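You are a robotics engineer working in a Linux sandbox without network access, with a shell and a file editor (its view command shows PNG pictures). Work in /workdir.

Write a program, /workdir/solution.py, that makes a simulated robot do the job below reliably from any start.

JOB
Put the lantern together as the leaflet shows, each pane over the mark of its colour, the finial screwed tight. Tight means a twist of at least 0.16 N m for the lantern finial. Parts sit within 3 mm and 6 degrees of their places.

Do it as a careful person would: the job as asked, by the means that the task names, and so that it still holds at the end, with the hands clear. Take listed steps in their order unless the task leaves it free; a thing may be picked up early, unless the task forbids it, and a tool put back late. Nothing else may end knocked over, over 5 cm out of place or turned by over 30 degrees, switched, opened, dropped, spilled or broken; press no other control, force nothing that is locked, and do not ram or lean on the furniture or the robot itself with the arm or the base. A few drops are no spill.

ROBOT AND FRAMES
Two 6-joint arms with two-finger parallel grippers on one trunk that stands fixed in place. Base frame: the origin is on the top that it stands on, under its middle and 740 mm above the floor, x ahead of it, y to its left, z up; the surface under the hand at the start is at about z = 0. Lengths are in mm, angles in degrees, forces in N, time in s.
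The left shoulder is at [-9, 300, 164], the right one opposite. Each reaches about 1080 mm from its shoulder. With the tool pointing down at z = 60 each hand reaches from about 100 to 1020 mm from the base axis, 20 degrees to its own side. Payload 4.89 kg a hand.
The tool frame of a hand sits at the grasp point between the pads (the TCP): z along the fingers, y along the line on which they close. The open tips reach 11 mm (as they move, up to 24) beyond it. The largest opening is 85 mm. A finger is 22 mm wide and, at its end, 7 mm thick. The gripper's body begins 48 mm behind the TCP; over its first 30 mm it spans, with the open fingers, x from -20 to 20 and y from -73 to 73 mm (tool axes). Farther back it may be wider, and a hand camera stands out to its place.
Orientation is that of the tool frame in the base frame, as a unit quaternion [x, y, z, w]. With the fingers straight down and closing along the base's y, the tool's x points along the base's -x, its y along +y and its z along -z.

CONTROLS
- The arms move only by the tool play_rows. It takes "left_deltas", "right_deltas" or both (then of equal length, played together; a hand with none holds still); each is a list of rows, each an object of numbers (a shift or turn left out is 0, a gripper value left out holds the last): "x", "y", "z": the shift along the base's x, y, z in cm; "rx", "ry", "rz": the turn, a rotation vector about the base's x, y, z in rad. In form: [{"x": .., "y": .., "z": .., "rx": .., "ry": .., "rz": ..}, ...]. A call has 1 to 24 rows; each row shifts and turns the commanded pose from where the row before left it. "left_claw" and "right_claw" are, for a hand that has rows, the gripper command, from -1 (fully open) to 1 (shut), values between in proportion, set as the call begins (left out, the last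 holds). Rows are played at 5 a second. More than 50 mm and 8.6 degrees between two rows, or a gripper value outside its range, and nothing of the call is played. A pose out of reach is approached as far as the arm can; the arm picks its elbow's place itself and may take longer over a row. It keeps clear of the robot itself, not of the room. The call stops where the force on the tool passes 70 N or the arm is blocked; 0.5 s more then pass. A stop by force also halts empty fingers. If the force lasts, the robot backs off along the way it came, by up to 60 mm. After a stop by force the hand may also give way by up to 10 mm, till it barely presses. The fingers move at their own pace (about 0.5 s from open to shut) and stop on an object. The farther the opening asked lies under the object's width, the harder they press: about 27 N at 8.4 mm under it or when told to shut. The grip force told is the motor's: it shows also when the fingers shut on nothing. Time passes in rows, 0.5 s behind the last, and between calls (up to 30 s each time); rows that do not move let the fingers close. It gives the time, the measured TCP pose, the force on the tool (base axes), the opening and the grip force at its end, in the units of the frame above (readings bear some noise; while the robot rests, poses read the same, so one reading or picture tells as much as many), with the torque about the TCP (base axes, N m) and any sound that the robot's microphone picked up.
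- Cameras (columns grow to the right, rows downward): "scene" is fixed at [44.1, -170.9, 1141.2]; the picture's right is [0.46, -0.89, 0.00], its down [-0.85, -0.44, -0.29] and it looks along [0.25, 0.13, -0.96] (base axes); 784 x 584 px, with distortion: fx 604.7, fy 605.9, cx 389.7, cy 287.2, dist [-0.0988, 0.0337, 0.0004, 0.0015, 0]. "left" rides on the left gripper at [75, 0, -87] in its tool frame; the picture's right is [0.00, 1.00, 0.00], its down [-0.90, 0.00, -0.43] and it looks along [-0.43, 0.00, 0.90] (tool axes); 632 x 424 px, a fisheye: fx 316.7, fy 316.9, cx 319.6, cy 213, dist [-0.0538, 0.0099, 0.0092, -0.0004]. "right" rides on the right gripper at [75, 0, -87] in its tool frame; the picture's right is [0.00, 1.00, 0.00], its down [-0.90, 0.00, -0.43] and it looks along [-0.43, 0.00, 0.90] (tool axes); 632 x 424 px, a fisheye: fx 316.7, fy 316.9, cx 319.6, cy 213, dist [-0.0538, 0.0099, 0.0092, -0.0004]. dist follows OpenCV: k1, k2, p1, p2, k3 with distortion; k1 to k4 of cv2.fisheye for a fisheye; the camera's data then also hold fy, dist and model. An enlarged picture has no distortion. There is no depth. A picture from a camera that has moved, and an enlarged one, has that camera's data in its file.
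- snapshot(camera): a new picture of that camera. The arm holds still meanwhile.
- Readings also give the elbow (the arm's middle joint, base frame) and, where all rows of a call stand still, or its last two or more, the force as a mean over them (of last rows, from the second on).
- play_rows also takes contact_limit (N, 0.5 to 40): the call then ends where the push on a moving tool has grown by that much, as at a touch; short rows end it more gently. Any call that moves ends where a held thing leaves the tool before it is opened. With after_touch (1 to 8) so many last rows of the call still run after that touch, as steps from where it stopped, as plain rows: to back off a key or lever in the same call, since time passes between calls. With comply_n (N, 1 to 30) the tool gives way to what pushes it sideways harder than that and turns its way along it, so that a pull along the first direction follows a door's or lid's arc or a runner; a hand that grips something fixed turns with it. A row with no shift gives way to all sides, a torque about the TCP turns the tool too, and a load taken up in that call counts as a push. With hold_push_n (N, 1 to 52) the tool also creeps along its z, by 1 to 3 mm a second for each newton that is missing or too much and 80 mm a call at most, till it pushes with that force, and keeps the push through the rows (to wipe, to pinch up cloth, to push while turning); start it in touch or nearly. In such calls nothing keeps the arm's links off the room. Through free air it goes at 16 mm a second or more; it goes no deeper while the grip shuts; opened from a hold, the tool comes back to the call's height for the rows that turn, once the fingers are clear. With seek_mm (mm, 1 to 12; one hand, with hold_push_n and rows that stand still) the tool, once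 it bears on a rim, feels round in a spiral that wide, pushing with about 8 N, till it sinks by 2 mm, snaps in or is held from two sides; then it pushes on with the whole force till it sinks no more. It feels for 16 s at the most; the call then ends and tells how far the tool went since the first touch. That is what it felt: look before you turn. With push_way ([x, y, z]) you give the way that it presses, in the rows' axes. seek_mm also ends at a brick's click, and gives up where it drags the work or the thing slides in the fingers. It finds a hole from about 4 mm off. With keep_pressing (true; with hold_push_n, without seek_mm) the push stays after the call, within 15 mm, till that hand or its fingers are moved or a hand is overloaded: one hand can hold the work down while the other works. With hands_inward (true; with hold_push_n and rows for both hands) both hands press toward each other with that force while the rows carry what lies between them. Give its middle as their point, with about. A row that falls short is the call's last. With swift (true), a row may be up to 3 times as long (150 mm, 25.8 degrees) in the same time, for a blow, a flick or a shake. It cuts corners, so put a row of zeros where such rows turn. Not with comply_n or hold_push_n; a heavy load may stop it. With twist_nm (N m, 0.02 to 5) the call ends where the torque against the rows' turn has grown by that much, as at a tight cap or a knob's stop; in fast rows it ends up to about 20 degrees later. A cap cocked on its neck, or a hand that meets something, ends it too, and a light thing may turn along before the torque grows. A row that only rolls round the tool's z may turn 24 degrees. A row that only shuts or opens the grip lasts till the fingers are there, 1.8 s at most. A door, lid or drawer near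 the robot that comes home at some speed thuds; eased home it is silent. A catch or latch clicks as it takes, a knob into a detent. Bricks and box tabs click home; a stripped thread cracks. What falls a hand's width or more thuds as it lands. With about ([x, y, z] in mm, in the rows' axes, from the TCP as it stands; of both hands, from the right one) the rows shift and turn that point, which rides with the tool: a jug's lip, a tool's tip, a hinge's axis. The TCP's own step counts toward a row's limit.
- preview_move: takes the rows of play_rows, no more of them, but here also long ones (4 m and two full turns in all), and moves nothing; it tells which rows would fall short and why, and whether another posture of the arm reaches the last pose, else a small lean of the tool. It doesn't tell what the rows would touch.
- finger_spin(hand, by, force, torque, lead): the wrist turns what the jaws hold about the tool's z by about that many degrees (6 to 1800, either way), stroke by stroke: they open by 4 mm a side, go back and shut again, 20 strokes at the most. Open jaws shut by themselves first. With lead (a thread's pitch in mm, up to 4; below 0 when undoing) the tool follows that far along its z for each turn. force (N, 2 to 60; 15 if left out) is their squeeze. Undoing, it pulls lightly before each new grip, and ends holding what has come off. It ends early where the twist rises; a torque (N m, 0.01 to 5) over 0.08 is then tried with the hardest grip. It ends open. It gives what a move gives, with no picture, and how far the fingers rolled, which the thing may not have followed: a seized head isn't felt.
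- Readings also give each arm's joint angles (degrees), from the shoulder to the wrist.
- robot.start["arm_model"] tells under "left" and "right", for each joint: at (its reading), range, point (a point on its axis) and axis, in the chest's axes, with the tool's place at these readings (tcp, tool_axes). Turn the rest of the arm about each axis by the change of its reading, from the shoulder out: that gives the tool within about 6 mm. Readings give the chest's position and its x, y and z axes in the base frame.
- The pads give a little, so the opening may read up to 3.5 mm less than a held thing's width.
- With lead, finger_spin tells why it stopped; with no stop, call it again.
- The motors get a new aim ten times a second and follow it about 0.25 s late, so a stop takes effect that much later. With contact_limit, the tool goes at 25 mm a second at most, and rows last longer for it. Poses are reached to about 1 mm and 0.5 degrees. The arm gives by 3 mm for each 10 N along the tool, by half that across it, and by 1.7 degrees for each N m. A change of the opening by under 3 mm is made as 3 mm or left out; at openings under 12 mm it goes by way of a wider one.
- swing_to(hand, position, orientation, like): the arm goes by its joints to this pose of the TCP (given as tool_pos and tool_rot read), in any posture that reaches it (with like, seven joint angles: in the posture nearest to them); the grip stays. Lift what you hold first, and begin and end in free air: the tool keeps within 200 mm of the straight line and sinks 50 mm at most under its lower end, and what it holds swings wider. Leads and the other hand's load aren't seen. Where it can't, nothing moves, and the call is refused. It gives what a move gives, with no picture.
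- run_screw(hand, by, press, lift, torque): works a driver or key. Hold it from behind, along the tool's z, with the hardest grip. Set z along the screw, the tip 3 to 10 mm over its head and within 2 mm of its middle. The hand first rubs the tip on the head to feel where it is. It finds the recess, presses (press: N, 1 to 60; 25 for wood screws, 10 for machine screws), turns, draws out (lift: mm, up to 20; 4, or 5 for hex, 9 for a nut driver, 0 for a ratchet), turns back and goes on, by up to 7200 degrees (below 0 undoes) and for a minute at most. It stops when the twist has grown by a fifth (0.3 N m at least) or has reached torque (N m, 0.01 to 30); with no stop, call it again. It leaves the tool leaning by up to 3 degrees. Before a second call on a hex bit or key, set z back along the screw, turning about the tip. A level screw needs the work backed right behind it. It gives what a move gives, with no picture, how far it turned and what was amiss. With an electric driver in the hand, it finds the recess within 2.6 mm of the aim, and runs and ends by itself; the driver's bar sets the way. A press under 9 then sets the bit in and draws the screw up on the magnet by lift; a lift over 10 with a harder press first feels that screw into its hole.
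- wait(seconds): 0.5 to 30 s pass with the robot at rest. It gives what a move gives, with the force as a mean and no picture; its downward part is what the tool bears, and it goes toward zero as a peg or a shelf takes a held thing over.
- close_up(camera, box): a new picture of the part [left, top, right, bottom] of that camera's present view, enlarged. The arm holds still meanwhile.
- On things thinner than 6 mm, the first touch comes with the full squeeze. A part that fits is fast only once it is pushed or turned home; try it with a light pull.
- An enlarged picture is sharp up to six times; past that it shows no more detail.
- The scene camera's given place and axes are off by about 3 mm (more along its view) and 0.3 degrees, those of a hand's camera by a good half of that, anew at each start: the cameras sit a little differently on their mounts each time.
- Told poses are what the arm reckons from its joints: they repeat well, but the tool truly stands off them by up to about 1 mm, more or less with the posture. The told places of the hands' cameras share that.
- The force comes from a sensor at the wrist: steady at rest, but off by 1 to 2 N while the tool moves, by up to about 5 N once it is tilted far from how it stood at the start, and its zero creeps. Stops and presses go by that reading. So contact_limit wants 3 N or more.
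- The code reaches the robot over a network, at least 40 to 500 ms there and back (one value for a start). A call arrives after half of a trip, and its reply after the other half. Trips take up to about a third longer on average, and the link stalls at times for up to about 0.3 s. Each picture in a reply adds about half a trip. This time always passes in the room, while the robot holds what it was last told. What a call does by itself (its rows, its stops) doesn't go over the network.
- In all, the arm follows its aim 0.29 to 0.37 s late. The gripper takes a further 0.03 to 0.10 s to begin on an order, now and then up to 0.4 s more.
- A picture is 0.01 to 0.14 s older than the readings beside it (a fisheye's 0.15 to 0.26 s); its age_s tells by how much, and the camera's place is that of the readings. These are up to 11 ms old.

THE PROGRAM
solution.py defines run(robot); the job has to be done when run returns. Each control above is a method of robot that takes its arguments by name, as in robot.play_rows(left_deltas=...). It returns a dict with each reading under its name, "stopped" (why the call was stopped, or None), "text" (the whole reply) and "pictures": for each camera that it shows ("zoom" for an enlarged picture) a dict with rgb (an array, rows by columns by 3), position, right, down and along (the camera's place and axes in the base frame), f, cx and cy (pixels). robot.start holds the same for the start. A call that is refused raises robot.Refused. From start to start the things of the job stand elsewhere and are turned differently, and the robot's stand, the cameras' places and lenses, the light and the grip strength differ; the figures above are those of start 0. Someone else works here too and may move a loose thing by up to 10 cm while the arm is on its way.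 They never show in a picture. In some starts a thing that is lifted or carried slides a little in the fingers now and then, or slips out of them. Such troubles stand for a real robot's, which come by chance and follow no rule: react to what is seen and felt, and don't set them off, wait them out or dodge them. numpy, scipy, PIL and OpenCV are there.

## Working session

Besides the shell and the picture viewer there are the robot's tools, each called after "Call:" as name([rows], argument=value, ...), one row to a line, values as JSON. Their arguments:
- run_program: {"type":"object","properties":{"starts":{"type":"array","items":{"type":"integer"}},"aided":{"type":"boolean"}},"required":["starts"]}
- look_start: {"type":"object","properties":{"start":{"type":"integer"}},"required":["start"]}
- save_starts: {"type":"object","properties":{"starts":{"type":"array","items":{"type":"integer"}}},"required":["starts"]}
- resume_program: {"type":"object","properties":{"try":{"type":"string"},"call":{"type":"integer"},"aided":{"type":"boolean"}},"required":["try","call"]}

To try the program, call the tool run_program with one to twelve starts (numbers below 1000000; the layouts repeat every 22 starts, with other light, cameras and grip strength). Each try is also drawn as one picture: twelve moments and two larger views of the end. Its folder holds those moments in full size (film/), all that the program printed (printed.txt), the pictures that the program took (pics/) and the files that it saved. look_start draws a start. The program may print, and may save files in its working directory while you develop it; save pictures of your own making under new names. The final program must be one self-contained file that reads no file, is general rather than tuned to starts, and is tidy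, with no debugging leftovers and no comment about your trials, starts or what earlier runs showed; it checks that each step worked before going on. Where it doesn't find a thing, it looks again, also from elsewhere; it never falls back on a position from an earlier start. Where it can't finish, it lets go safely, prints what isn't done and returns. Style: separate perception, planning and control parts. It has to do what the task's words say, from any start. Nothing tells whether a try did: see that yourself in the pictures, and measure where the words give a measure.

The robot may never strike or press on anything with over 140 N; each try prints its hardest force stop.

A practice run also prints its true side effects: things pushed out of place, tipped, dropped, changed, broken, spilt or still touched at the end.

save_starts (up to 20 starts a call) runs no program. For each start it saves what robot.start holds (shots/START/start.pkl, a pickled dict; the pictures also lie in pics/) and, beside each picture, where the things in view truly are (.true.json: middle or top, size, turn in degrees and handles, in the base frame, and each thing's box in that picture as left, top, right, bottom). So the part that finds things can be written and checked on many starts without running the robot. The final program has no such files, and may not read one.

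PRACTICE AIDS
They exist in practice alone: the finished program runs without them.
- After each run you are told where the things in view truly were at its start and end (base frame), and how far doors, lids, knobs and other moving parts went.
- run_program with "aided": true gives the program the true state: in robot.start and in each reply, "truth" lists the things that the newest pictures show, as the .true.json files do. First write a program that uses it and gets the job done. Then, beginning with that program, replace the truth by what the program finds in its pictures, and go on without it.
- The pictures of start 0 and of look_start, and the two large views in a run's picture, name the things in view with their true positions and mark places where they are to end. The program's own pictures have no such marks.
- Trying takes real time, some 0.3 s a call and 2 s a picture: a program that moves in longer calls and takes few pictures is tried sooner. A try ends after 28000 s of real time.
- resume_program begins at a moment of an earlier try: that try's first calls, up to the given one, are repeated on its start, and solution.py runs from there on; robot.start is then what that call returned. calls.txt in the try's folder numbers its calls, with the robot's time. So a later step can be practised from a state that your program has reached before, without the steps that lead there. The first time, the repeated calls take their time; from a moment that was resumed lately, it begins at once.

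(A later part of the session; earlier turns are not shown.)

```bash
cd /workdir && cat src/g_plan.py src/h_control.py
```

```text
# ============================================================================ planning: grips and moves

GRIP_TILTS = (0, 15, 30, 40, 45, 50, 60, 75, 90, 105, 120, 135, 180)    # of the hand against the part's axis
STEEPEST = 50.0    # the most that a hand leans over the table
WIDE_LEEWAY, NARROW_LEEWAY = 20.0, 9.0    # how much wider than a part the fingers open to take it, and to let go


def grips(kind):
    """The ways to hold a part, as poses of the tool in the part's frame."""
    handling, (width, height) = HANDLING[kind], kind.size
    for tilt in GRIP_TILTS:
        pinch = height - handling.pinch if tilt > 120 and 180 in kind.pitches else handling.pinch
        over_table = {0: pinch, 90: width / 2, 180: height - pinch}
        depths = [(over_table[pitch] - 2 - 11 * np.sin(slant)) / np.cos(slant) for pitch in kind.pitches
                  if (slant := np.radians(abs(pitch - tilt))) < np.radians(STEEPEST + 1)]
        for flip in (0, 180) if depths else ():
            yield (shift(z=pinch) @ turn("y", -tilt) @ FINGERS_DOWN @ turn("z", flip)
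                   @ shift(z=min(*depths, 10.0) - finger_reach(handling.width)))


@dataclass(eq=False)
class Place:
    """Where a thing may rest, in any of several poses."""
    poses: np.ndarray
    carrier: Thing = None
    cost: float = 0.0

    @property
    def final(self):
        return self.carrier is not None and self.carrier.kind is FRAME


@dataclass(eq=False)
class Hold:
    """How a hand holds a thing at a place, and the straight way out from there."""
    side: str
    grip: np.ndarray
    place: Place
    pose: np.ndarray
    lift: np.ndarray
    postures: np.ndarray
    cost: float


class Planner:
    """Plans for the room and the arms as they are at one moment."""

    def __init__(self, room, postures):
        self.room, self.postures = room, postures
        self.pans = {side: room.pans(side, postures[side]) for side in SIDES}
        self.parkings = functools.cache(self._parkings)

    def _parkings(self, side):
        """Postures in which an arm can wait: the present one, then others from its own side inward."""
        now, (low, high) = self.postures[side], self.pans[side]
        low, high = min(max(low, -75), high), max(min(high, 75), low)
        options = np.array([self.room.arms[side].posture(pan, out, height)
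                            for pan in np.linspace(low, high, int((high - low) / 15) + 2)
                            for out, height in ((380, 380), (270, 520), (460, 640), (180, 640))])
        options[:, 5] = np.clip(now[5], -90, 90)
        return [now, *options[self.room.clearance(side, options) > 0]]

    def homes(self, side):
        """Postures to withdraw to, the best first."""
        return sorted(self.parkings(side)[1:], key=lambda parking: np.abs(parking - (-20, -15, 98, 0, 0, 0))[:3].sum())

    def other_can_yield(self, side, postures):
        return any(self.room.from_other(side, postures, parking).min() > 0 for parking in self.parkings(other(side)))

    def journey(self, side, goal, onward=()):
        """A way for the other arm to step aside, and one to the goal, from which the onward postures are free."""
        here, (there, *parkings) = self.postures[side], self.parkings(other(side))
        needed, passed = np.vstack([goal, *onward]), np.linspace(here, goal, 12)

        def merit(parking):
            spare = [min(self.room.from_other(side, postures, parking).min(), 150) for postures in (needed, passed)]
            return sum(spare) - 0.2 * np.abs(parking - there).max()

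        for parking in [there, *sorted(parkings, key=merit, reverse=True)[:10]]:
            if self.room.from_other(side, needed, parking).min() > 0:
                way = self.room.route(side, here, goal, parking)
                if way is not None:
                    aside = way[:0] if parking is there else self.room.route(other(side), there, parking, here)
                    if aside is not None:
                        return aside, way
        return None

    def _reachable(self, side, postures, hand=None, solids=None):
        low, high = self.pans[side]
        within = (postures[..., :1] >= low) & (postures[..., :1] <= high)
        return self.room.clearance(side, np.where(within, postures, np.nan), hand, solids)

    def viewpoints(self, side, point, away):
        """Postures that show the point to a hand from that far away, each unlike the ones before."""
        load = self.room.load
        back = shift(-100 if load and load.side == side and load.thing.kind is ROOF else 0, 0, -away)
        for slant in (0, 30, 55):
            tools = np.array([shift(*point) @ turn("z", yaw) @ turn("y", slant) @ FINGERS_DOWN @ turn("z", roll) @ back
                              for yaw in range(0, 360, 30) for roll in ((0, 90, 180, 270) if slant else (0,))])
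            postures = self.room.arms[side].joints(tools)
            usable = [k for k in np.flatnonzero(self._reachable(side, postures) > 0) if self.other_can_yield(side, postures[[k]])]
            chosen = sorted(usable, key=lambda k: np.abs(postures[k] - self.postures[side]).max())[:1]
            while len(chosen) < min(3, len(usable)):
                chosen.append(max(usable, key=lambda k: angle_between(tools[chosen], tools[k]).min()))
            yield from postures[chosen]

    def hold(self, thing, place, side, grip):
        """The best way for a hand to have the thing at a place with that grip, or None."""
        handling, arm = HANDLING[thing.kind], self.room.arms[side]
        poses, tools = place.poses, place.poses @ grip
        slant = 180 - lean(tools[0])
        if slant > (handling.tilt if place.final else STEEPEST) + 4:
            return None
        solids, body = self.room.solids(without=[thing]), thing.kind.solids.at(poses[0])
        around = self.room.solids(without=[thing, *self.room.all_of(LEAFLET)])
        top = (around if place.final else around + body).top(poses[0, :3, 3], 110)
        lifts = np.tile(max(70.0, top + 22 - body.rims()[:, 2].min()) * UP, (len(poses), 1))
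        if slant > 5 and not place.final:
            lifts = np.vstack([lifts, tools[:, :3, 2] * lifts[:, 2:] / tools[:, 2:3, 2]])
            poses, tools = np.vstack([poses, poses]), np.vstack([tools, tools])
        lines = twist(np.pad(np.linspace(0 * lifts, lifts, 4).reshape(-1, 3), ((0, 0), (0, 3)))).reshape(4, -1, 4, 4) @ tools
        postures = arm.joints(lines)
        hand = hand_balls(handling.width + (NARROW_LEEWAY if place.final else WIDE_LEEWAY))
        spare = self._reachable(side, postures, hand, solids).min(0)
        holds = []
        for k in np.flatnonzero((spare > 0) & (np.ptp(postures[..., 5], axis=0) < 90)):
            hidden = not place.final and solids.hide(thing.kind.middle(poses[k])[None], carry(lines[-1, k], [HAND_CAMERA]))[0]
            across = max(0.0, -arm.side * tools[k, 1, 3])
            cost = (0.6 * slant + across / 30 + np.hypot(*lifts[k, :2]) / 40 + 15 * hidden - min(spare[k], 15)
                    + 15 * arm.strain(postures[:, k]).max() + np.abs(postures[-1, k] - self.postures[side]).max() / 60)
            holds.append(Hold(side, grip, place, poses[k], shift(*lifts[k]), postures[:, k], cost))
        holds.sort(key=lambda hold: hold.cost)
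        return next((hold for hold in holds if self.other_can_yield(side, hold.postures)), None)

    def seats(self, kind):
        """The free places for a part in the lantern."""
        handling, frame = HANDLING[kind], self.room.all_of(FRAME)[0]
        base = self.room.all_of(handling.base)[0].pose @ shift(z=handling.seat)
        if kind not in PANES.values():
            return [Place(kind.alike(base), frame)]
        grooves = [base @ turn("z", 45 * k) @ shift(GROOVE_APOTHEM) @ turn("z", 90)
                   for k, colour in enumerate(MARK_COLOURS) if PANES[colour] is kind]
        return [Place(kind.alike(groove), frame) for groove in grooves if not self.room.pane_in(groove)]

    def stopovers(self, thing):
        """Places where a part can be set down, to be taken anew in another way or by the other hand."""
        kind, solids = thing.kind, self.room.solids(without=[thing])
        if kind in PANES.values():
            return [Place(kind.alike(slot), rack) for rack in self.room.all_of(RACK)
                    for slot in rack.pose @ RACK_SLOTS if not self.room.pane_in(slot)]
        points = spread(np.arange(150, 700, 20), np.arange(-700, 700, 20), [15])
        points = points[(self.room.table.find_simplex(points[:, :2]) >= 0)]
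        elbow_room = np.minimum((solids + self.room.trunk).distance(points) - kind.size[0] / 2, 100)
        from_bases = np.array([np.linalg.norm(points[:, :2] - arm.base[:2], axis=1) for arm in self.room.arms.values()])
        costs = (100 - elbow_room) / 4 + np.abs(from_bases - 480).min(0) / 20 + np.linalg.norm(points - thing.middle(), axis=1) / 60
        costs[elbow_room < 25] = np.inf
        places = []
        for _ in range(8):
            best = costs.argmin()
            if np.isfinite(costs[best]):
                spot = shift(*points[best, :2])
                places.append(Place(kind.alike(spot), cost=costs[best]))
                places += [Place((spot @ turn("z", yaw) @ kind.resting(90))[None], cost=costs[best])
                           for yaw in range(0, 360, 30) if 90 in kind.pitches]
                costs[np.linalg.norm(points - points[best], axis=1) < 90] = np.inf
        return places

    def _mover(self, thing):
        """A function that gives the cheapest single move of the thing from a place to one of some others."""
        options = list(grips(thing.kind))
        hold = functools.cache(lambda place, side, k: self.hold(thing, place, side, options[k]))

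        def cheapest(origin, targets):
            moves = [(source.cost + target.cost + place.cost, source)
                     for side in SIDES for k in range(len(options)) for place in targets
                     if (target := hold(place, side, k)) and (source := hold(origin, side, k))]
            return min(moves, key=lambda move: move[0], default=None)
        return cheapest

    def _stages(self, thing, cheapest):
        """The seats, then the places one move away from those, and so on."""
        stage, rest = self.seats(thing.kind), None
        while stage:
            yield stage
            rest = self.stopovers(thing) if rest is None else rest
            moves = {place: move for place in rest if (move := cheapest(place, stage))}
            for place, move in moves.items():
                place.cost += move[0]
            rest = [place for place in rest if place not in moves]
            stage = sorted(moves, key=lambda place: place.cost)

    def first_move(self, things):
        """The first of the fewest moves that fit one of the things: that thing and the hold to take it with; or None."""
        movers = [self._mover(thing) for thing in things]
        origins = [Place(thing.kind.alike(thing.pose)) for thing in things]
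        for stages in itertools.zip_longest(*map(self._stages, things, movers), fillvalue=[]):
            moves = [(move[0], thing, move[1]) for thing, cheapest, origin, stage in zip(things, movers, origins, stages)
                     if (move := cheapest(origin, stage))]
            if moves:
                return min(moves, key=lambda move: move[0])[1:]
        return None

    def next_hold(self, onward=True):
        """Where best to bring the thing in the hand: on towards its seat, or just down; or None."""
        load = self.room.load
        stages = self._stages(load.thing, self._mover(load.thing)) if onward else [self.stopovers(load.thing)]
        for stage in stages:
            holds = [hold for place in stage if (hold := self.hold(load.thing, place, load.side, load.grip))]
            if holds:
                return min(holds, key=lambda hold: hold.cost + hold.place.cost)
        return None


# ============================================================================ control

class Setback(Exception):
    """A step that did not go as planned and is worth another attempt."""


class Stuck(Exception):
    """A step that cannot be carried out as things stand."""


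class Hands:
    """The robot's controls, in poses instead of rows."""

    def __init__(self, robot):
        self.robot = robot
        self.reading = robot.start

    def pose(self, side):
        pose = shift(*self.reading[f"{side}_tool_pos"])
        pose[:3, :3] = Rotation.from_quat(self.reading[f"{side}_tool_rot"]).as_matrix()
        return pose

    def joints(self, side):
        return np.delete(np.array(self.reading[f"{side}_joint angles"], float), 2)

    def opening(self, side):
        return float(self.reading[f"{side}_width"])

    def _play(self, side, rows, opening=None, **options):
        if opening is not None:
            options[f"{side}_claw"] = float(np.clip(1 - opening / 42.5, -1, 1))
        self.reading = self.robot.play_rows(**{f"{side}_deltas": rows}, **options)
        return self.reading["stopped"]

    def follow(self, side, poses, opening=None, **options):
        """Takes the tool through the poses and tells why it was stopped, if it was."""
        for batch in np.array_split(poses, (len(poses) + 19) // 20):
            now = self.pose(side)
            batch = np.concatenate([now[None], blend(now, batch[0], 48.0, 8.4), batch[1:]])
            shifts = np.diff(batch[:, :3, 3], axis=0) / 10
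            turns = Rotation.from_matrix(batch[1:, :3, :3] @ np.swapaxes(batch[:-1, :3, :3], 1, 2)).as_rotvec()
            rows = [dict(zip(("x", "y", "z", "rx", "ry", "rz"), map(float, row))) for row in np.hstack([shifts, turns])]
            if stopped := self._play(side, (rows + [{}, {}])[:24], opening, **options):
                return stopped
        return None

    def move(self, side, goal, step=20.0, **options):
        return self.follow(side, blend(self.pose(side), goal, step), **options)

    def grip(self, side, opening):
        self._play(side, [{}] * 4, opening)
        return self.opening(side)

    def spin(self, side, degrees, torque):
        """Screws what is between the fingers in, or out; tells whether the torque was reached."""
        self.reading = self.robot.finger_spin(hand=side, by=degrees, force=15, torque=torque,
                                              lead=float(np.sign(degrees)) * THREAD_PITCH)
        return "torque asked" in (self.reading["stopped"] or "")


class Mover:
    """Moves the arms along planned ways, and notices when a held part is lost."""

    def __init__(self, hands, room):
        self.hands, self.room = hands, room
        self.last_load_at = None

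    def planner(self):
        return Planner(self.room, {side: self.hands.joints(side) for side in SIDES})

    def check(self, stopped):
        load = self.room.load
        if load and self.hands.opening(load.side) < max(1.0, HANDLING[load.thing.kind].width - 8):
            self.room.let_go()
            self.last_load_at = self.hands.pose(load.side)[:3, 3]
            raise Setback("it slipped out of the fingers")
        if stopped:
            raise Setback(stopped)

    def try_to_go(self, side, goal, onward=(), opening=None):
        """Brings an arm into a posture, if there is a way, with the other arm clear of the onward ones too."""
        if opening is not None:
            self.room.hands[side] = hand_balls(opening)
        journey = self.planner().journey(side, goal, onward)
        if journey is None:
            return False
        aside, way = journey
        if len(aside):
            self.check(self.hands.follow(other(side), self.room.arms[other(side)].poses(aside)))
        self.check(self.hands.follow(side, self.room.arms[side].poses(way), opening))
        return True

    def go(self, hold, opening=None):
        """Brings a hand to the upper end of a hold's straight way."""
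        for _ in range(2):
            if self.try_to_go(hold.side, hold.postures[-1], hold.postures, opening):
                return
            self.withdraw()
        raise Setback("there is no free way")

    def withdraw(self):
        for side in sorted(SIDES, key=lambda side: -self.hands.joints(side)[0]):
            any(self.try_to_go(side, home) for home in self.planner().homes(side)[:4])

    def slide(self, side, goal, step=15.0):
        self.check(self.hands.move(side, goal, step))

    def feel(self, side, goal, step=3.0):
        """Moves gently towards the goal and tells whether something was touched on the way."""
        stopped = self.hands.move(side, goal, step, contact_limit=5)
        touched = "as much as was asked" in (stopped or "")
        self.check(None if touched else stopped)
        return touched

    def sink(self, side, goal):
        """Lowers a held part until it rests, giving way where it rubs; tells how far above the goal the tool is."""
        aim, height = shift(z=-3) @ goal, np.inf
        while True:
            touched, before = self.feel(side, aim, 1.1), height
            now = self.hands.pose(side)
            height = now[2, 3] - goal[2, 3]
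            if not touched or height < 1.5 or height > before - 1.5:
                return height
            aim = shift(z=-3 - height) @ now

    def hop(self, side, goal):
        """Lifts a part off a rim and brings it over the goal, just as high."""
        raised = shift(z=3) @ self.hands.pose(side)
        self.slide(side, raised)
        self.feel(side, shift(z=raised[2, 3] - goal[2, 3]) @ goal, 1.0)

    @contextlib.contextmanager
    def reaching(self, side, above):
        """Begins at a pose and goes straight back to it, whatever happens below."""
        self.slide(side, above)
        try:
            yield
        finally:
            self.slide(side, above)
```

```bash
cd /workdir && cat src/i_job.py; cat dev/log.py dev/exp8.py dev/lib.py; cat build.sh
```

```text
# ============================================================================ the job: looking about

TALL_THINGS = [LEAFLET, ROOF, FRAME, RACK, RACK]
SMALL_THINGS = [DOME, CANDLE, FINIAL, CUP]
# Out and up, and how far the wrist is pitched, swung and rolled; none of them turns the shoulder.
OUTLOOKS = [(340, 450, 10, 0, 0), (400, 450, -25, 0, 0), (400, 450, 0, 0, 100), (400, 450, 0, 0, -100),
            (280, 560, -10, 25, 0), (280, 560, -10, -25, 0), (520, 400, -45, 0, 0)]


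class Scout:
    """Takes the cameras to where they can see, and keeps the room up to date."""

    def __init__(self, eyes, mover, room):
        self.eyes, self.mover, self.room = eyes, mover, room

    def _outlooks(self):
        """Moves both hands from one high outlook to the next, and gives what they see."""
        for out, height, pitch, swing, roll in OUTLOOKS:
            moved = []
            for side, arm in self.room.arms.items():
                pan = self.mover.hands.joints(side)[0]
                if self.mover.try_to_go(side, arm.posture(pan, out, height) + (0, 0, 0, pitch, swing, roll or pan)):
                    moved.append(side)
            yield [self.eyes.wide(side) for side in moved]

    def _looks(self, side, point, away=190):
        """Moves a hand, later the other one, from one viewpoint of a point to the next, and names it."""
        for hand in (side, other(side)):
            for posture in self.mover.planner().viewpoints(hand, point, away):
                if self.mover.try_to_go(hand, posture):
                    yield hand

    def _nearer_side(self, point):
        return SIDES[int(point[1] < 0)]

    def _note(self, fit):
        thing = Thing(fit.kind, fit.pose)
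        self.room.things.append(thing)
        if fit.kind is RACK:
            self.room.things += [Thing(pane, slot, thing) for pane, slot in zip(PANES.values(), fit.pose @ RACK_SLOTS)]
            self.eyes.read_rack(self.eyes.close(fit.view.side, fit.pose[:3, 3] + 60 * UP, 240), thing)
        return thing

    def survey(self):
        """Finds the things on the table, and how the cameras sit."""
        for side in SIDES:
            pose = self.mover.hands.pose(side)
            self.mover.try_to_go(side, self.room.arms[side].joints(shift(z=max(0, 370 - pose[2, 3])) @ pose))
        missing, sightings = TALL_THINGS + SMALL_THINGS, []
        for count, views in enumerate(self._outlooks()):
            for kind in list(missing):
                if kind in TALL_THINGS or (count > 0 and missing[0] in SMALL_THINGS):
                    if fit := self.eyes.discover(views, kind, 4):
                        missing.remove(kind)
                        sightings.append((self._note(fit), fit.view))
            if not missing or (count >= 3 and missing[0] in SMALL_THINGS):
                break
        else:
            raise Stuck(f"the {missing[0].name} is not to be seen")
        self.room.outline_table()
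        self.calibrate()
        for thing, view in sightings:
            if thing.kind is not FRAME and view.side in self.eyes.corrections:
                view.pose = view.pose @ self.eyes.corrections[view.side]
                fit = refine(view, thing.kind, thing.pose, shift(*thing.middle()), (8, 8, 0.7, 0, 0, 4), self.eyes.screen([thing]), 6)
                if fit.good:
                    self.room.relocate(thing, fit.pose)
        for kind in missing:
            self.find(kind)

    def calibrate(self):
        """Calibrates each camera that is not yet, and can get over the lantern."""
        mark = next((roof for roof in self.room.all_of(ROOF) if roof.fitted), self.room.all_of(FRAME)[0])
        for side in SIDES:
            fits = []
            for posture in () if side in self.eyes.corrections else self.mover.planner().viewpoints(side, mark.middle(), 150):
                if self.mover.try_to_go(side, posture, opening=FULL_OPENING) and (fit := self._sight(side, mark)):
                    fits = [earlier for earlier in fits if distance(earlier.pose, fit.pose) < 12] + [fit]
                if len(fits) == 3:
                    self.eyes.corrections[side], pose = calibration(fits, self.eyes.screen([mark]) + mark.kind.core.at(fit.pose))
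                    self.room.relocate(mark, pose)
                    break

    def _sight(self, side, thing):
        """Notes where a thing is, if the hand sees it from where it stands, in its place or moved."""
        fit = self.eyes.measure(side, thing)
        if not fit.good and fit.share > 0.25 and not thing.fitted:
            fit = self.eyes.discover([self.eyes.wide(side)], thing.kind, 3, self.room.group(thing))
        if not (fit and fit.good):
            return None
        fit.pose = thing.kind.nearest_alike(fit.pose, thing.pose)
        self.room.relocate(thing, fit.pose)
        if thing.kind is RACK:
            self.eyes.read_rack(fit.view, thing)
        return fit

    def locate(self, side, thing):
        """Measures a thing from where the hand is or, failing that, from elsewhere."""
        looks = itertools.chain([side], self._looks(side, thing.middle()))
        if not any(self._sight(hand, thing) for hand in itertools.islice(looks, 6)):
            self.find(thing.kind, thing)

    def find(self, kind, thing=None, near=None):
        """Searches the table for a kind; if a known thing of it is given, that one has gone from its place."""
        if kind in PANES.values():
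            return self._find_pane(kind)
        spots = sorted(spread((220, 450), (-560, -280, 0, 280, 560), [0]), key=lambda spot: np.linalg.norm(spot - near)
                       if near is not None else 0)
        for spot in spots:
            for side in itertools.islice(self._looks(self._nearer_side(spot), spot, 330), 2):
                fit = self.eyes.discover([self.eyes.wide(side)], kind, 4, self.room.group(thing) if thing else ())
                if fit and thing:
                    return self.room.relocate(thing, kind.nearest_alike(fit.pose, thing.pose))
                if fit:
                    return self._note(fit)
        raise Stuck(f"the {kind.name} is not to be found")

    def _find_pane(self, kind):
        for rack in self.room.all_of(RACK) * 2:
            for side in itertools.islice(self._looks(self._nearer_side(rack.middle()), rack.middle()), 3):
                self._sight(side, rack)
                if any(not pane.fitted for pane in self.room.all_of(kind)):
                    return
        raise Stuck(f"no {kind.name} is to be found")

    def confirm(self, side, thing):
        """Whether a part is seen to sit where it was put."""
        for hand in itertools.islice(itertools.chain([side], self._looks(side, thing.middle())), 7):
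            fit = self.eyes.confirm(hand, thing)
            if fit.good and np.linalg.norm(thing.kind.middle(fit.pose) - thing.middle()) < 3 and lean(fit.pose) < 5:
                return True
        return False


# ============================================================================ the job: fitting the parts

ATTEMPTS = 12    # moves and setbacks for one part
FINIAL_TORQUE = 0.24
MOST_SLIDE = 18.0    # of a part between the pads
FEELING_PATTERN = [HERE] + [turn("z", bearing) @ shift(out) @ turn("z", -bearing)
                            for out, first in ((1.8, 0), (3.1, 30)) for bearing in first + np.array([0, 180, 120, 300, 240, 60])]


class Fitter:
    """Takes the parts and puts them in their places."""

    def __init__(self, scout, mover, room):
        self.scout, self.mover, self.room = scout, mover, room
        self.hands, self.eyes = mover.hands, scout.eyes

    def fit(self, kind):
        for _ in range(ATTEMPTS):
            try:
                if self.room.load is None:
                    self._fetch(kind)
                hold = self.mover.planner().next_hold() or self.mover.planner().next_hold(onward=False)
                if hold is None:
                    raise Stuck(f"there is no place for the {kind.name}")
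                self._place(hold)
                if hold.place.final:
                    return
            except Setback as setback:
                print(f"{kind.name}: {setback}")
        raise Stuck(f"the {kind.name} could not be fitted")

    def put_away(self):
        """Sets down what is still held."""
        for _ in range(3):
            with contextlib.suppress(Setback):
                if self.room.load and (hold := self.mover.planner().next_hold(onward=False)):
                    self._place(hold)

    def _fetch(self, kind):
        if all(thing.fitted for thing in self.room.all_of(kind)):
            self.scout.find(kind, near=self.mover.last_load_at)
        self.scout.calibrate()
        loose = [thing for thing in self.room.all_of(kind) if not thing.fitted]
        move = self.mover.planner().first_move(loose)
        if move is None:
            self.mover.withdraw()
            self.scout.locate(SIDES[int(loose[0].pose[1, 3] < 0)], loose[0].carrier or loose[0])
            raise Setback("no way to fit it is known")
        thing, hold = move
        side, width = hold.side, HANDLING[kind].width
        self.mover.go(hold, width + WIDE_LEEWAY)
        self.scout.locate(side, thing.carrier or thing)
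        pose = kind.nearest_alike(thing.pose, hold.pose)
        if thing not in self.room.all_of(kind) or distance(pose, hold.pose) > 7 or angle_between(pose, hold.pose) > 10:
            raise Setback("it is not where it was")
        self._return_to(hold)
        with self.mover.reaching(side, hold.lift @ pose @ hold.grip):
            if self.mover.feel(side, pose @ hold.grip):
                raise Setback("the fingers met something on the way down")
            if not max(1.0, width - 5) < self.hands.grip(side, 0) < width + 4:
                self.hands.grip(side, width + WIDE_LEEWAY)
                raise Setback("the fingers did not close on it")
            error = untwist(inverse(pose @ hold.grip) @ self.hands.pose(side))
            self.room.take(side, thing, hold.grip @ twist(error * (1, 0, 1, 0, 1, 0)))

    def _return_to(self, hold):
        now, above = self.hands.pose(hold.side), hold.lift @ hold.pose @ hold.grip
        if distance(now, above) > 5 or angle_between(now, above) > 5:
            self.mover.go(hold)

    def _grip_as_seen(self):
        """The grip on the held part; a pane is seen edge-on there, which tells too little."""
        load = self.room.load
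        fit = load.thing.kind not in PANES.values() and self.eyes.in_hand()
        return inverse(fit.pose) @ self.hands.pose(load.side) if fit and fit.good else load.grip

    def _place(self, hold):
        side, thing, pose = hold.side, self.room.load.thing, hold.pose
        handling = HANDLING[thing.kind]
        self.mover.go(hold)
        if base := self.room.all_of(handling.base)[0] if hold.place.final else hold.place.carrier:
            on_base = inverse(base.pose) @ pose
            self.scout.locate(side, base)
            pose = base.pose @ on_base
            if distance(pose, hold.pose) > 5 or angle_between(pose, hold.pose) > 5:
                raise Setback(f"the {base.kind.name} is not where it was")
            self._return_to(hold)
        screwed = hold.place.final and thing.kind is FINIAL
        rest, grip = shift(z=THREAD_LENGTH * screwed) @ pose, self._grip_as_seen()
        guide = handling.guide if hold.place.final else SLOT_DEPTH if base else 0.0
        with self.mover.reaching(side, hold.lift @ pose @ grip):
            self.mover.feel(side, shift(z=guide + MOST_SLIDE) @ rest @ grip)
            self._seat(side, rest, grip, guide)
            if screwed:
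                self._screw()
            self.hands.grip(side, handling.width + NARROW_LEEWAY)
            self.room.let_go(pose, hold.place.carrier)
        if hold.place.final and not self.scout.confirm(side, thing):
            self.room.things.remove(thing)
            raise Setback("it is not seen in its place")

    def _seat(self, side, rest, grip, guide):
        """Lowers the held part into its guide, feeling about for it where the part lands on the rim."""
        inside_guide = min(guide - 2.2, MOST_SLIDE) if guide else MOST_SLIDE
        for count, offset in enumerate(FEELING_PATTERN):
            if count:
                self.mover.hop(side, offset @ rest @ grip)
            if self.mover.sink(side, offset @ rest @ grip) < inside_guide:
                return
            if count % 6 == 0:
                grip = self._grip_as_seen()
                if (self.hands.pose(side) @ inverse(grip))[2, 3] - rest[2, 3] < inside_guide:
                    return
        raise Setback("it does not go home")

    def _screw(self):
        side = self.room.load.side
        for _ in range(5):
            if self.hands.spin(side, 900, FINIAL_TORQUE):
                return
        raise Stuck("the finial does not get tight")


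def run(robot):
    hands, room = Hands(robot), Room(robot.start)
    mover = Mover(hands, room)
    scout = Scout(Eyes(robot, hands, room), mover, room)
    fitter = Fitter(scout, mover, room)
    to_do = list(STEPS)
    try:
        scout.survey()
        while to_do:
            fitter.fit(to_do[0])
            del to_do[0]
    except (Stuck, Setback, robot.Refused) as trouble:
        print(f"Stopped: {trouble}. Not done: {', '.join(kind.name for kind in to_do)}.")
    with contextlib.suppress(Stuck, Setback, robot.Refused):
        fitter.put_away()
        mover.withdraw()


# ---- development logging (not part of the final program)
import time as _time
_LOG = open("log.txt", "w", buffering=1)
_ST = {"truth": None, "n": 0, "pic": 0, "t0": _time.time()}
_NAMES = {"cup": "candle cup", "rack": "pane holder", "leaflet": "leaflet"}


def _log(*a):
    print(f"[{_ST['n']}]", *a, file=_LOG)


def _r(v, n=1):
    return np.round(np.asarray(v, float), n).tolist()


def _true(kind, point):
    name = _NAMES.get(kind.name, "lantern " + kind.name.split()[-1])
    c = [t for t in _ST["truth"] or [] if t["name"] == name]
    return min(c, key=lambda t: np.linalg.norm(np.array(t["centre"]) - point), default=None)


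def _fit(f):
    if f is None:
        return "None"
    m = f.kind.middle(f.pose)
    s = f"{f.kind.name} {_r(m)} yaw{heading(f.pose, 2 if 45 < lean(f.pose) < 135 else 0):.1f} lean{lean(f.pose):.1f} s{f.support:.2f} p{f.paint:.2f} v{f.share:.2f} m{f.merit:.0f} {'GOOD' if f.good else 'bad'} pic{getattr(f.view, 'n', '')}"
    t = _true(f.kind, m)
    if t:
        c = carry(f.pose, [(0, 0, {"candle": 35.5}.get(f.kind.name, f.kind.size[1] / 2))])[0]
        s += f" err{_r(c - t['centre'])} T(yaw{t['yaw']:.0f} tilt{t['tilt']})"
    return s


class _Robot:
    def __init__(self, robot):
        self._robot, self.start, self.Refused = robot, robot.start, robot.Refused

    def __getattr__(self, name):
        def call(**k):
            out = getattr(self._robot, name)(**k)
            _ST["n"] += 1
            _ST["truth"] = out.get("truth") or _ST["truth"]
            if out.get("stopped") and "as much as was asked" not in out["stopped"] or out.get("sound"):
                _log("  STOP", name, out.get("stopped"), out.get("sound"))
            return out
        return call


def _wrap(owner, name, after):
    inner = owner[name] if isinstance(owner, dict) else getattr(owner, name)

    def outer(*a, **k):
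        try:
            out = inner(*a, **k)
        except (Setback, Stuck) as e:
            _log(f"  !{name} {type(e).__name__} {e}")
            raise
        text = after(out, *a, **k)
        if text:
            _log(text)
        return out
    owner.__setitem__(name, outer) if isinstance(owner, dict) else setattr(owner, name, outer)


import pickle as _pickle
_DUMP = open("dump.pkl", "wb")


def _dump(**k):
    _pickle.dump(dict(n=_ST["n"], truth=_ST["truth"], **k), _DUMP)
    _DUMP.flush()


def _tag(view, eyes, side, picture):
    view.n = _ST["n"]
    load = eyes.room.load
    _dump(side=side, pose=view.pose.copy(), grey=eyes.greys[side], balls=view.balls, tool=eyes.hands.pose(side),
          things=[(t.kind.name, t.pose.copy(), t.fitted) for t in eyes.room.things], opening=eyes.hands.opening(side),
          load=load and (load.side, load.thing.kind.name, load.grip, eyes.hands.pose(load.side)))


def _hand(out, eyes):
    load = eyes.room.load
    d = untwist(inverse(eyes.hands.pose(load.side) @ inverse(load.grip)) @ out.pose)
    return f"  in_hand d{_r(d)} " + _fit(out)


_wrap(Eyes, "_view", _tag)
_wrap(globals(), "search", lambda f, *a, **k: "  search " + _fit(f))
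_wrap(globals(), "read_slot", lambda f, *a, **k: "    slot " + _fit(f))
_wrap(globals(), "calibration", lambda o, *a: f"calibration {_r(untwist(o[0]), 2)} {_r(o[1][:3, 3])}")
_wrap(Eyes, "in_hand", _hand)
_wrap(Eyes, "confirm", lambda f, e, s, t: f"  confirm d{_r(f.kind.middle(f.pose) - t.middle())} " + _fit(f))
_wrap(Mover, "try_to_go", lambda o, m, side, goal, *a, **k: None if o else f"  NO WAY {side} {_r(goal, 0)} from {_r(m.hands.joints(side), 0)} other {_r(m.hands.joints(other(side)), 0)}")
_wrap(Mover, "feel", lambda o, m, side, goal, *a: f"    feel {side} touched={o} off{_r(m.hands.pose(side)[:3, 3] - goal[:3, 3])} F{m.hands.reading[side + '_force']}")
_wrap(Mover, "sink", lambda o, m, side, goal: f"  sink h{o:.1f} {m.room.load.thing.kind.name}")
_wrap(Eyes, "measure", lambda f, *a, **k: "  measure " + _fit(f))
_wrap(Mover, "slide", lambda o, m, side, goal, *a: f"  slide off{_r(m.hands.pose(side)[:3, 3] - goal[:3, 3])} {angle_between(m.hands.pose(side), goal):.2f}" if distance(m.hands.pose(side), goal) > 0.45 else None)
_wrap(Hands, "grip", lambda o, h, side, w: f"  grip {w} -> {o}")
_wrap(Hands, "spin", lambda o, h, side, *a: f"  spin {o} z{h.pose(side)[2, 3]} rolled {h.reading.get('fingers rolled')} T{h.reading[side + '_ft_torque']} {h.reading['stopped']}")
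_wrap(Planner, "first_move", lambda o, *a: f"PICK {o[0].kind.name} {o[1].side} at {_r(o[0].middle(), 0)} tilt{180 - lean(o[1].grip):.0f} cost{o[1].cost:.0f} q{_r(o[1].postures[0], 0)} t={_time.time() - _ST['t0']:.0f}" if o else "PICK none")
_wrap(Planner, "next_hold", lambda o, *a, **k: f"PUT final={o.place.final} {_r(o.pose[:3, 3], 0)} lean{lean(o.pose):.0f} cost{o.cost:.0f} q{_r(o.postures[0], 0)}" if o else "PUT none")
for _name in ("_fetch", "_place"):
    _wrap(Fitter, _name, lambda *a: None)
_wrap(Scout, "survey", lambda o, s: "SURVEY " + "; ".join(f"{t.kind.name} {_r(t.middle()[:2], 0)}" for t in s.room.things))
_plain_run = run


def run(robot):
    _plain_run(_Robot(robot))
    _log(f"END t={_time.time() - _ST['t0']:.0f}")


def _plain_run(robot):
    hands, room = Hands(robot), Room(robot.start)
    mover = Mover(hands, room)
    scout = Scout(Eyes(robot, hands, room), mover, room)
    for side in SIDES:
        pose = hands.pose(side)
        mover.try_to_go(side, room.arms[side].joints(shift(z=max(0, 370 - pose[2, 3])) @ pose))
    for views in scout._outlooks():
        pass
import sys,glob,json,pickle,time
sys.path.insert(0,'/workdir/dev')
for f in sorted(glob.glob('/workdir/src/[a-z]_*.py')): exec(compile(open(f).read(),f,'exec'))
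from PIL import Image
from cam import save,grid
def pic(f):
    if f.endswith('.pkl'):
        d=pickle.load(open(f,'rb')); return d['pic']
    p=json.load(open(f[:-4]+'.json')); p['rgb']=np.array(Image.open(f).convert('RGB')); return p
def draw(view,rgb,kind,pose,col=(0,255,0),screen=None,r=3,im=None):
    im=rgb.copy() if im is None else im
    t=Trace(view,kind,pose,screen or Solids(),320)
    off=view.edge_offsets(t.pixels,t.normals,4) if len(t.pixels) else []
    for (u,v),o in zip(t.pixels,off): cv2.circle(im,(int(round(u*4)),int(round(v*4))),r,col if abs(o)<2 else (255,0,255),-1,cv2.LINE_AA,2)
    return im
KINDS={k.name:k for k in [FRAME,ROOF,LEAFLET,RACK,DOME,CUP,CANDLE,FINIAL,*PANES.values()]}
def dumps(run):
    run=glob.glob(f'/workdir/runs/{run}')[0] if not run.startswith(('/','runs')) else run
    files=[f for f in sorted(glob.glob(f'{run}/pics/*.png'),key=lambda f:int(f.split('/')[-1].split('_')[0])) if '/000_' not in f]
    out={}
    with open(f'{run}/dump.pkl','rb') as f:
        for file in files:
            try: d=pickle.load(f)
            except Exception: break
            d['file']=file; out[d['n']]=d
    return out
def picfile(run,n): return dumps(run)[n]['file']
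def mkview(d):
    p=pic(d['file']); v=View(p,d['pose'],d['grey'],d['balls']); v.rgb=p['rgb']; v.side=d['side']; return v
#!/bin/bash
cd /workdir && cat src/[a-z]_*.py "$@" > solution.py && python3 -c "import ast;ast.parse(open('solution.py').read())"
```

```bash
cd /workdir && ./build.sh dev/log.py dev/exp8.py && free -m && df -h /workdir | tail -1
```

```text
               total        used        free      shared  buff/cache   available
Mem:            3984         360        3602          13         243        3623
Swap:              0           0           0
/dev/vda        252G  2.7G   79G   4% /
```

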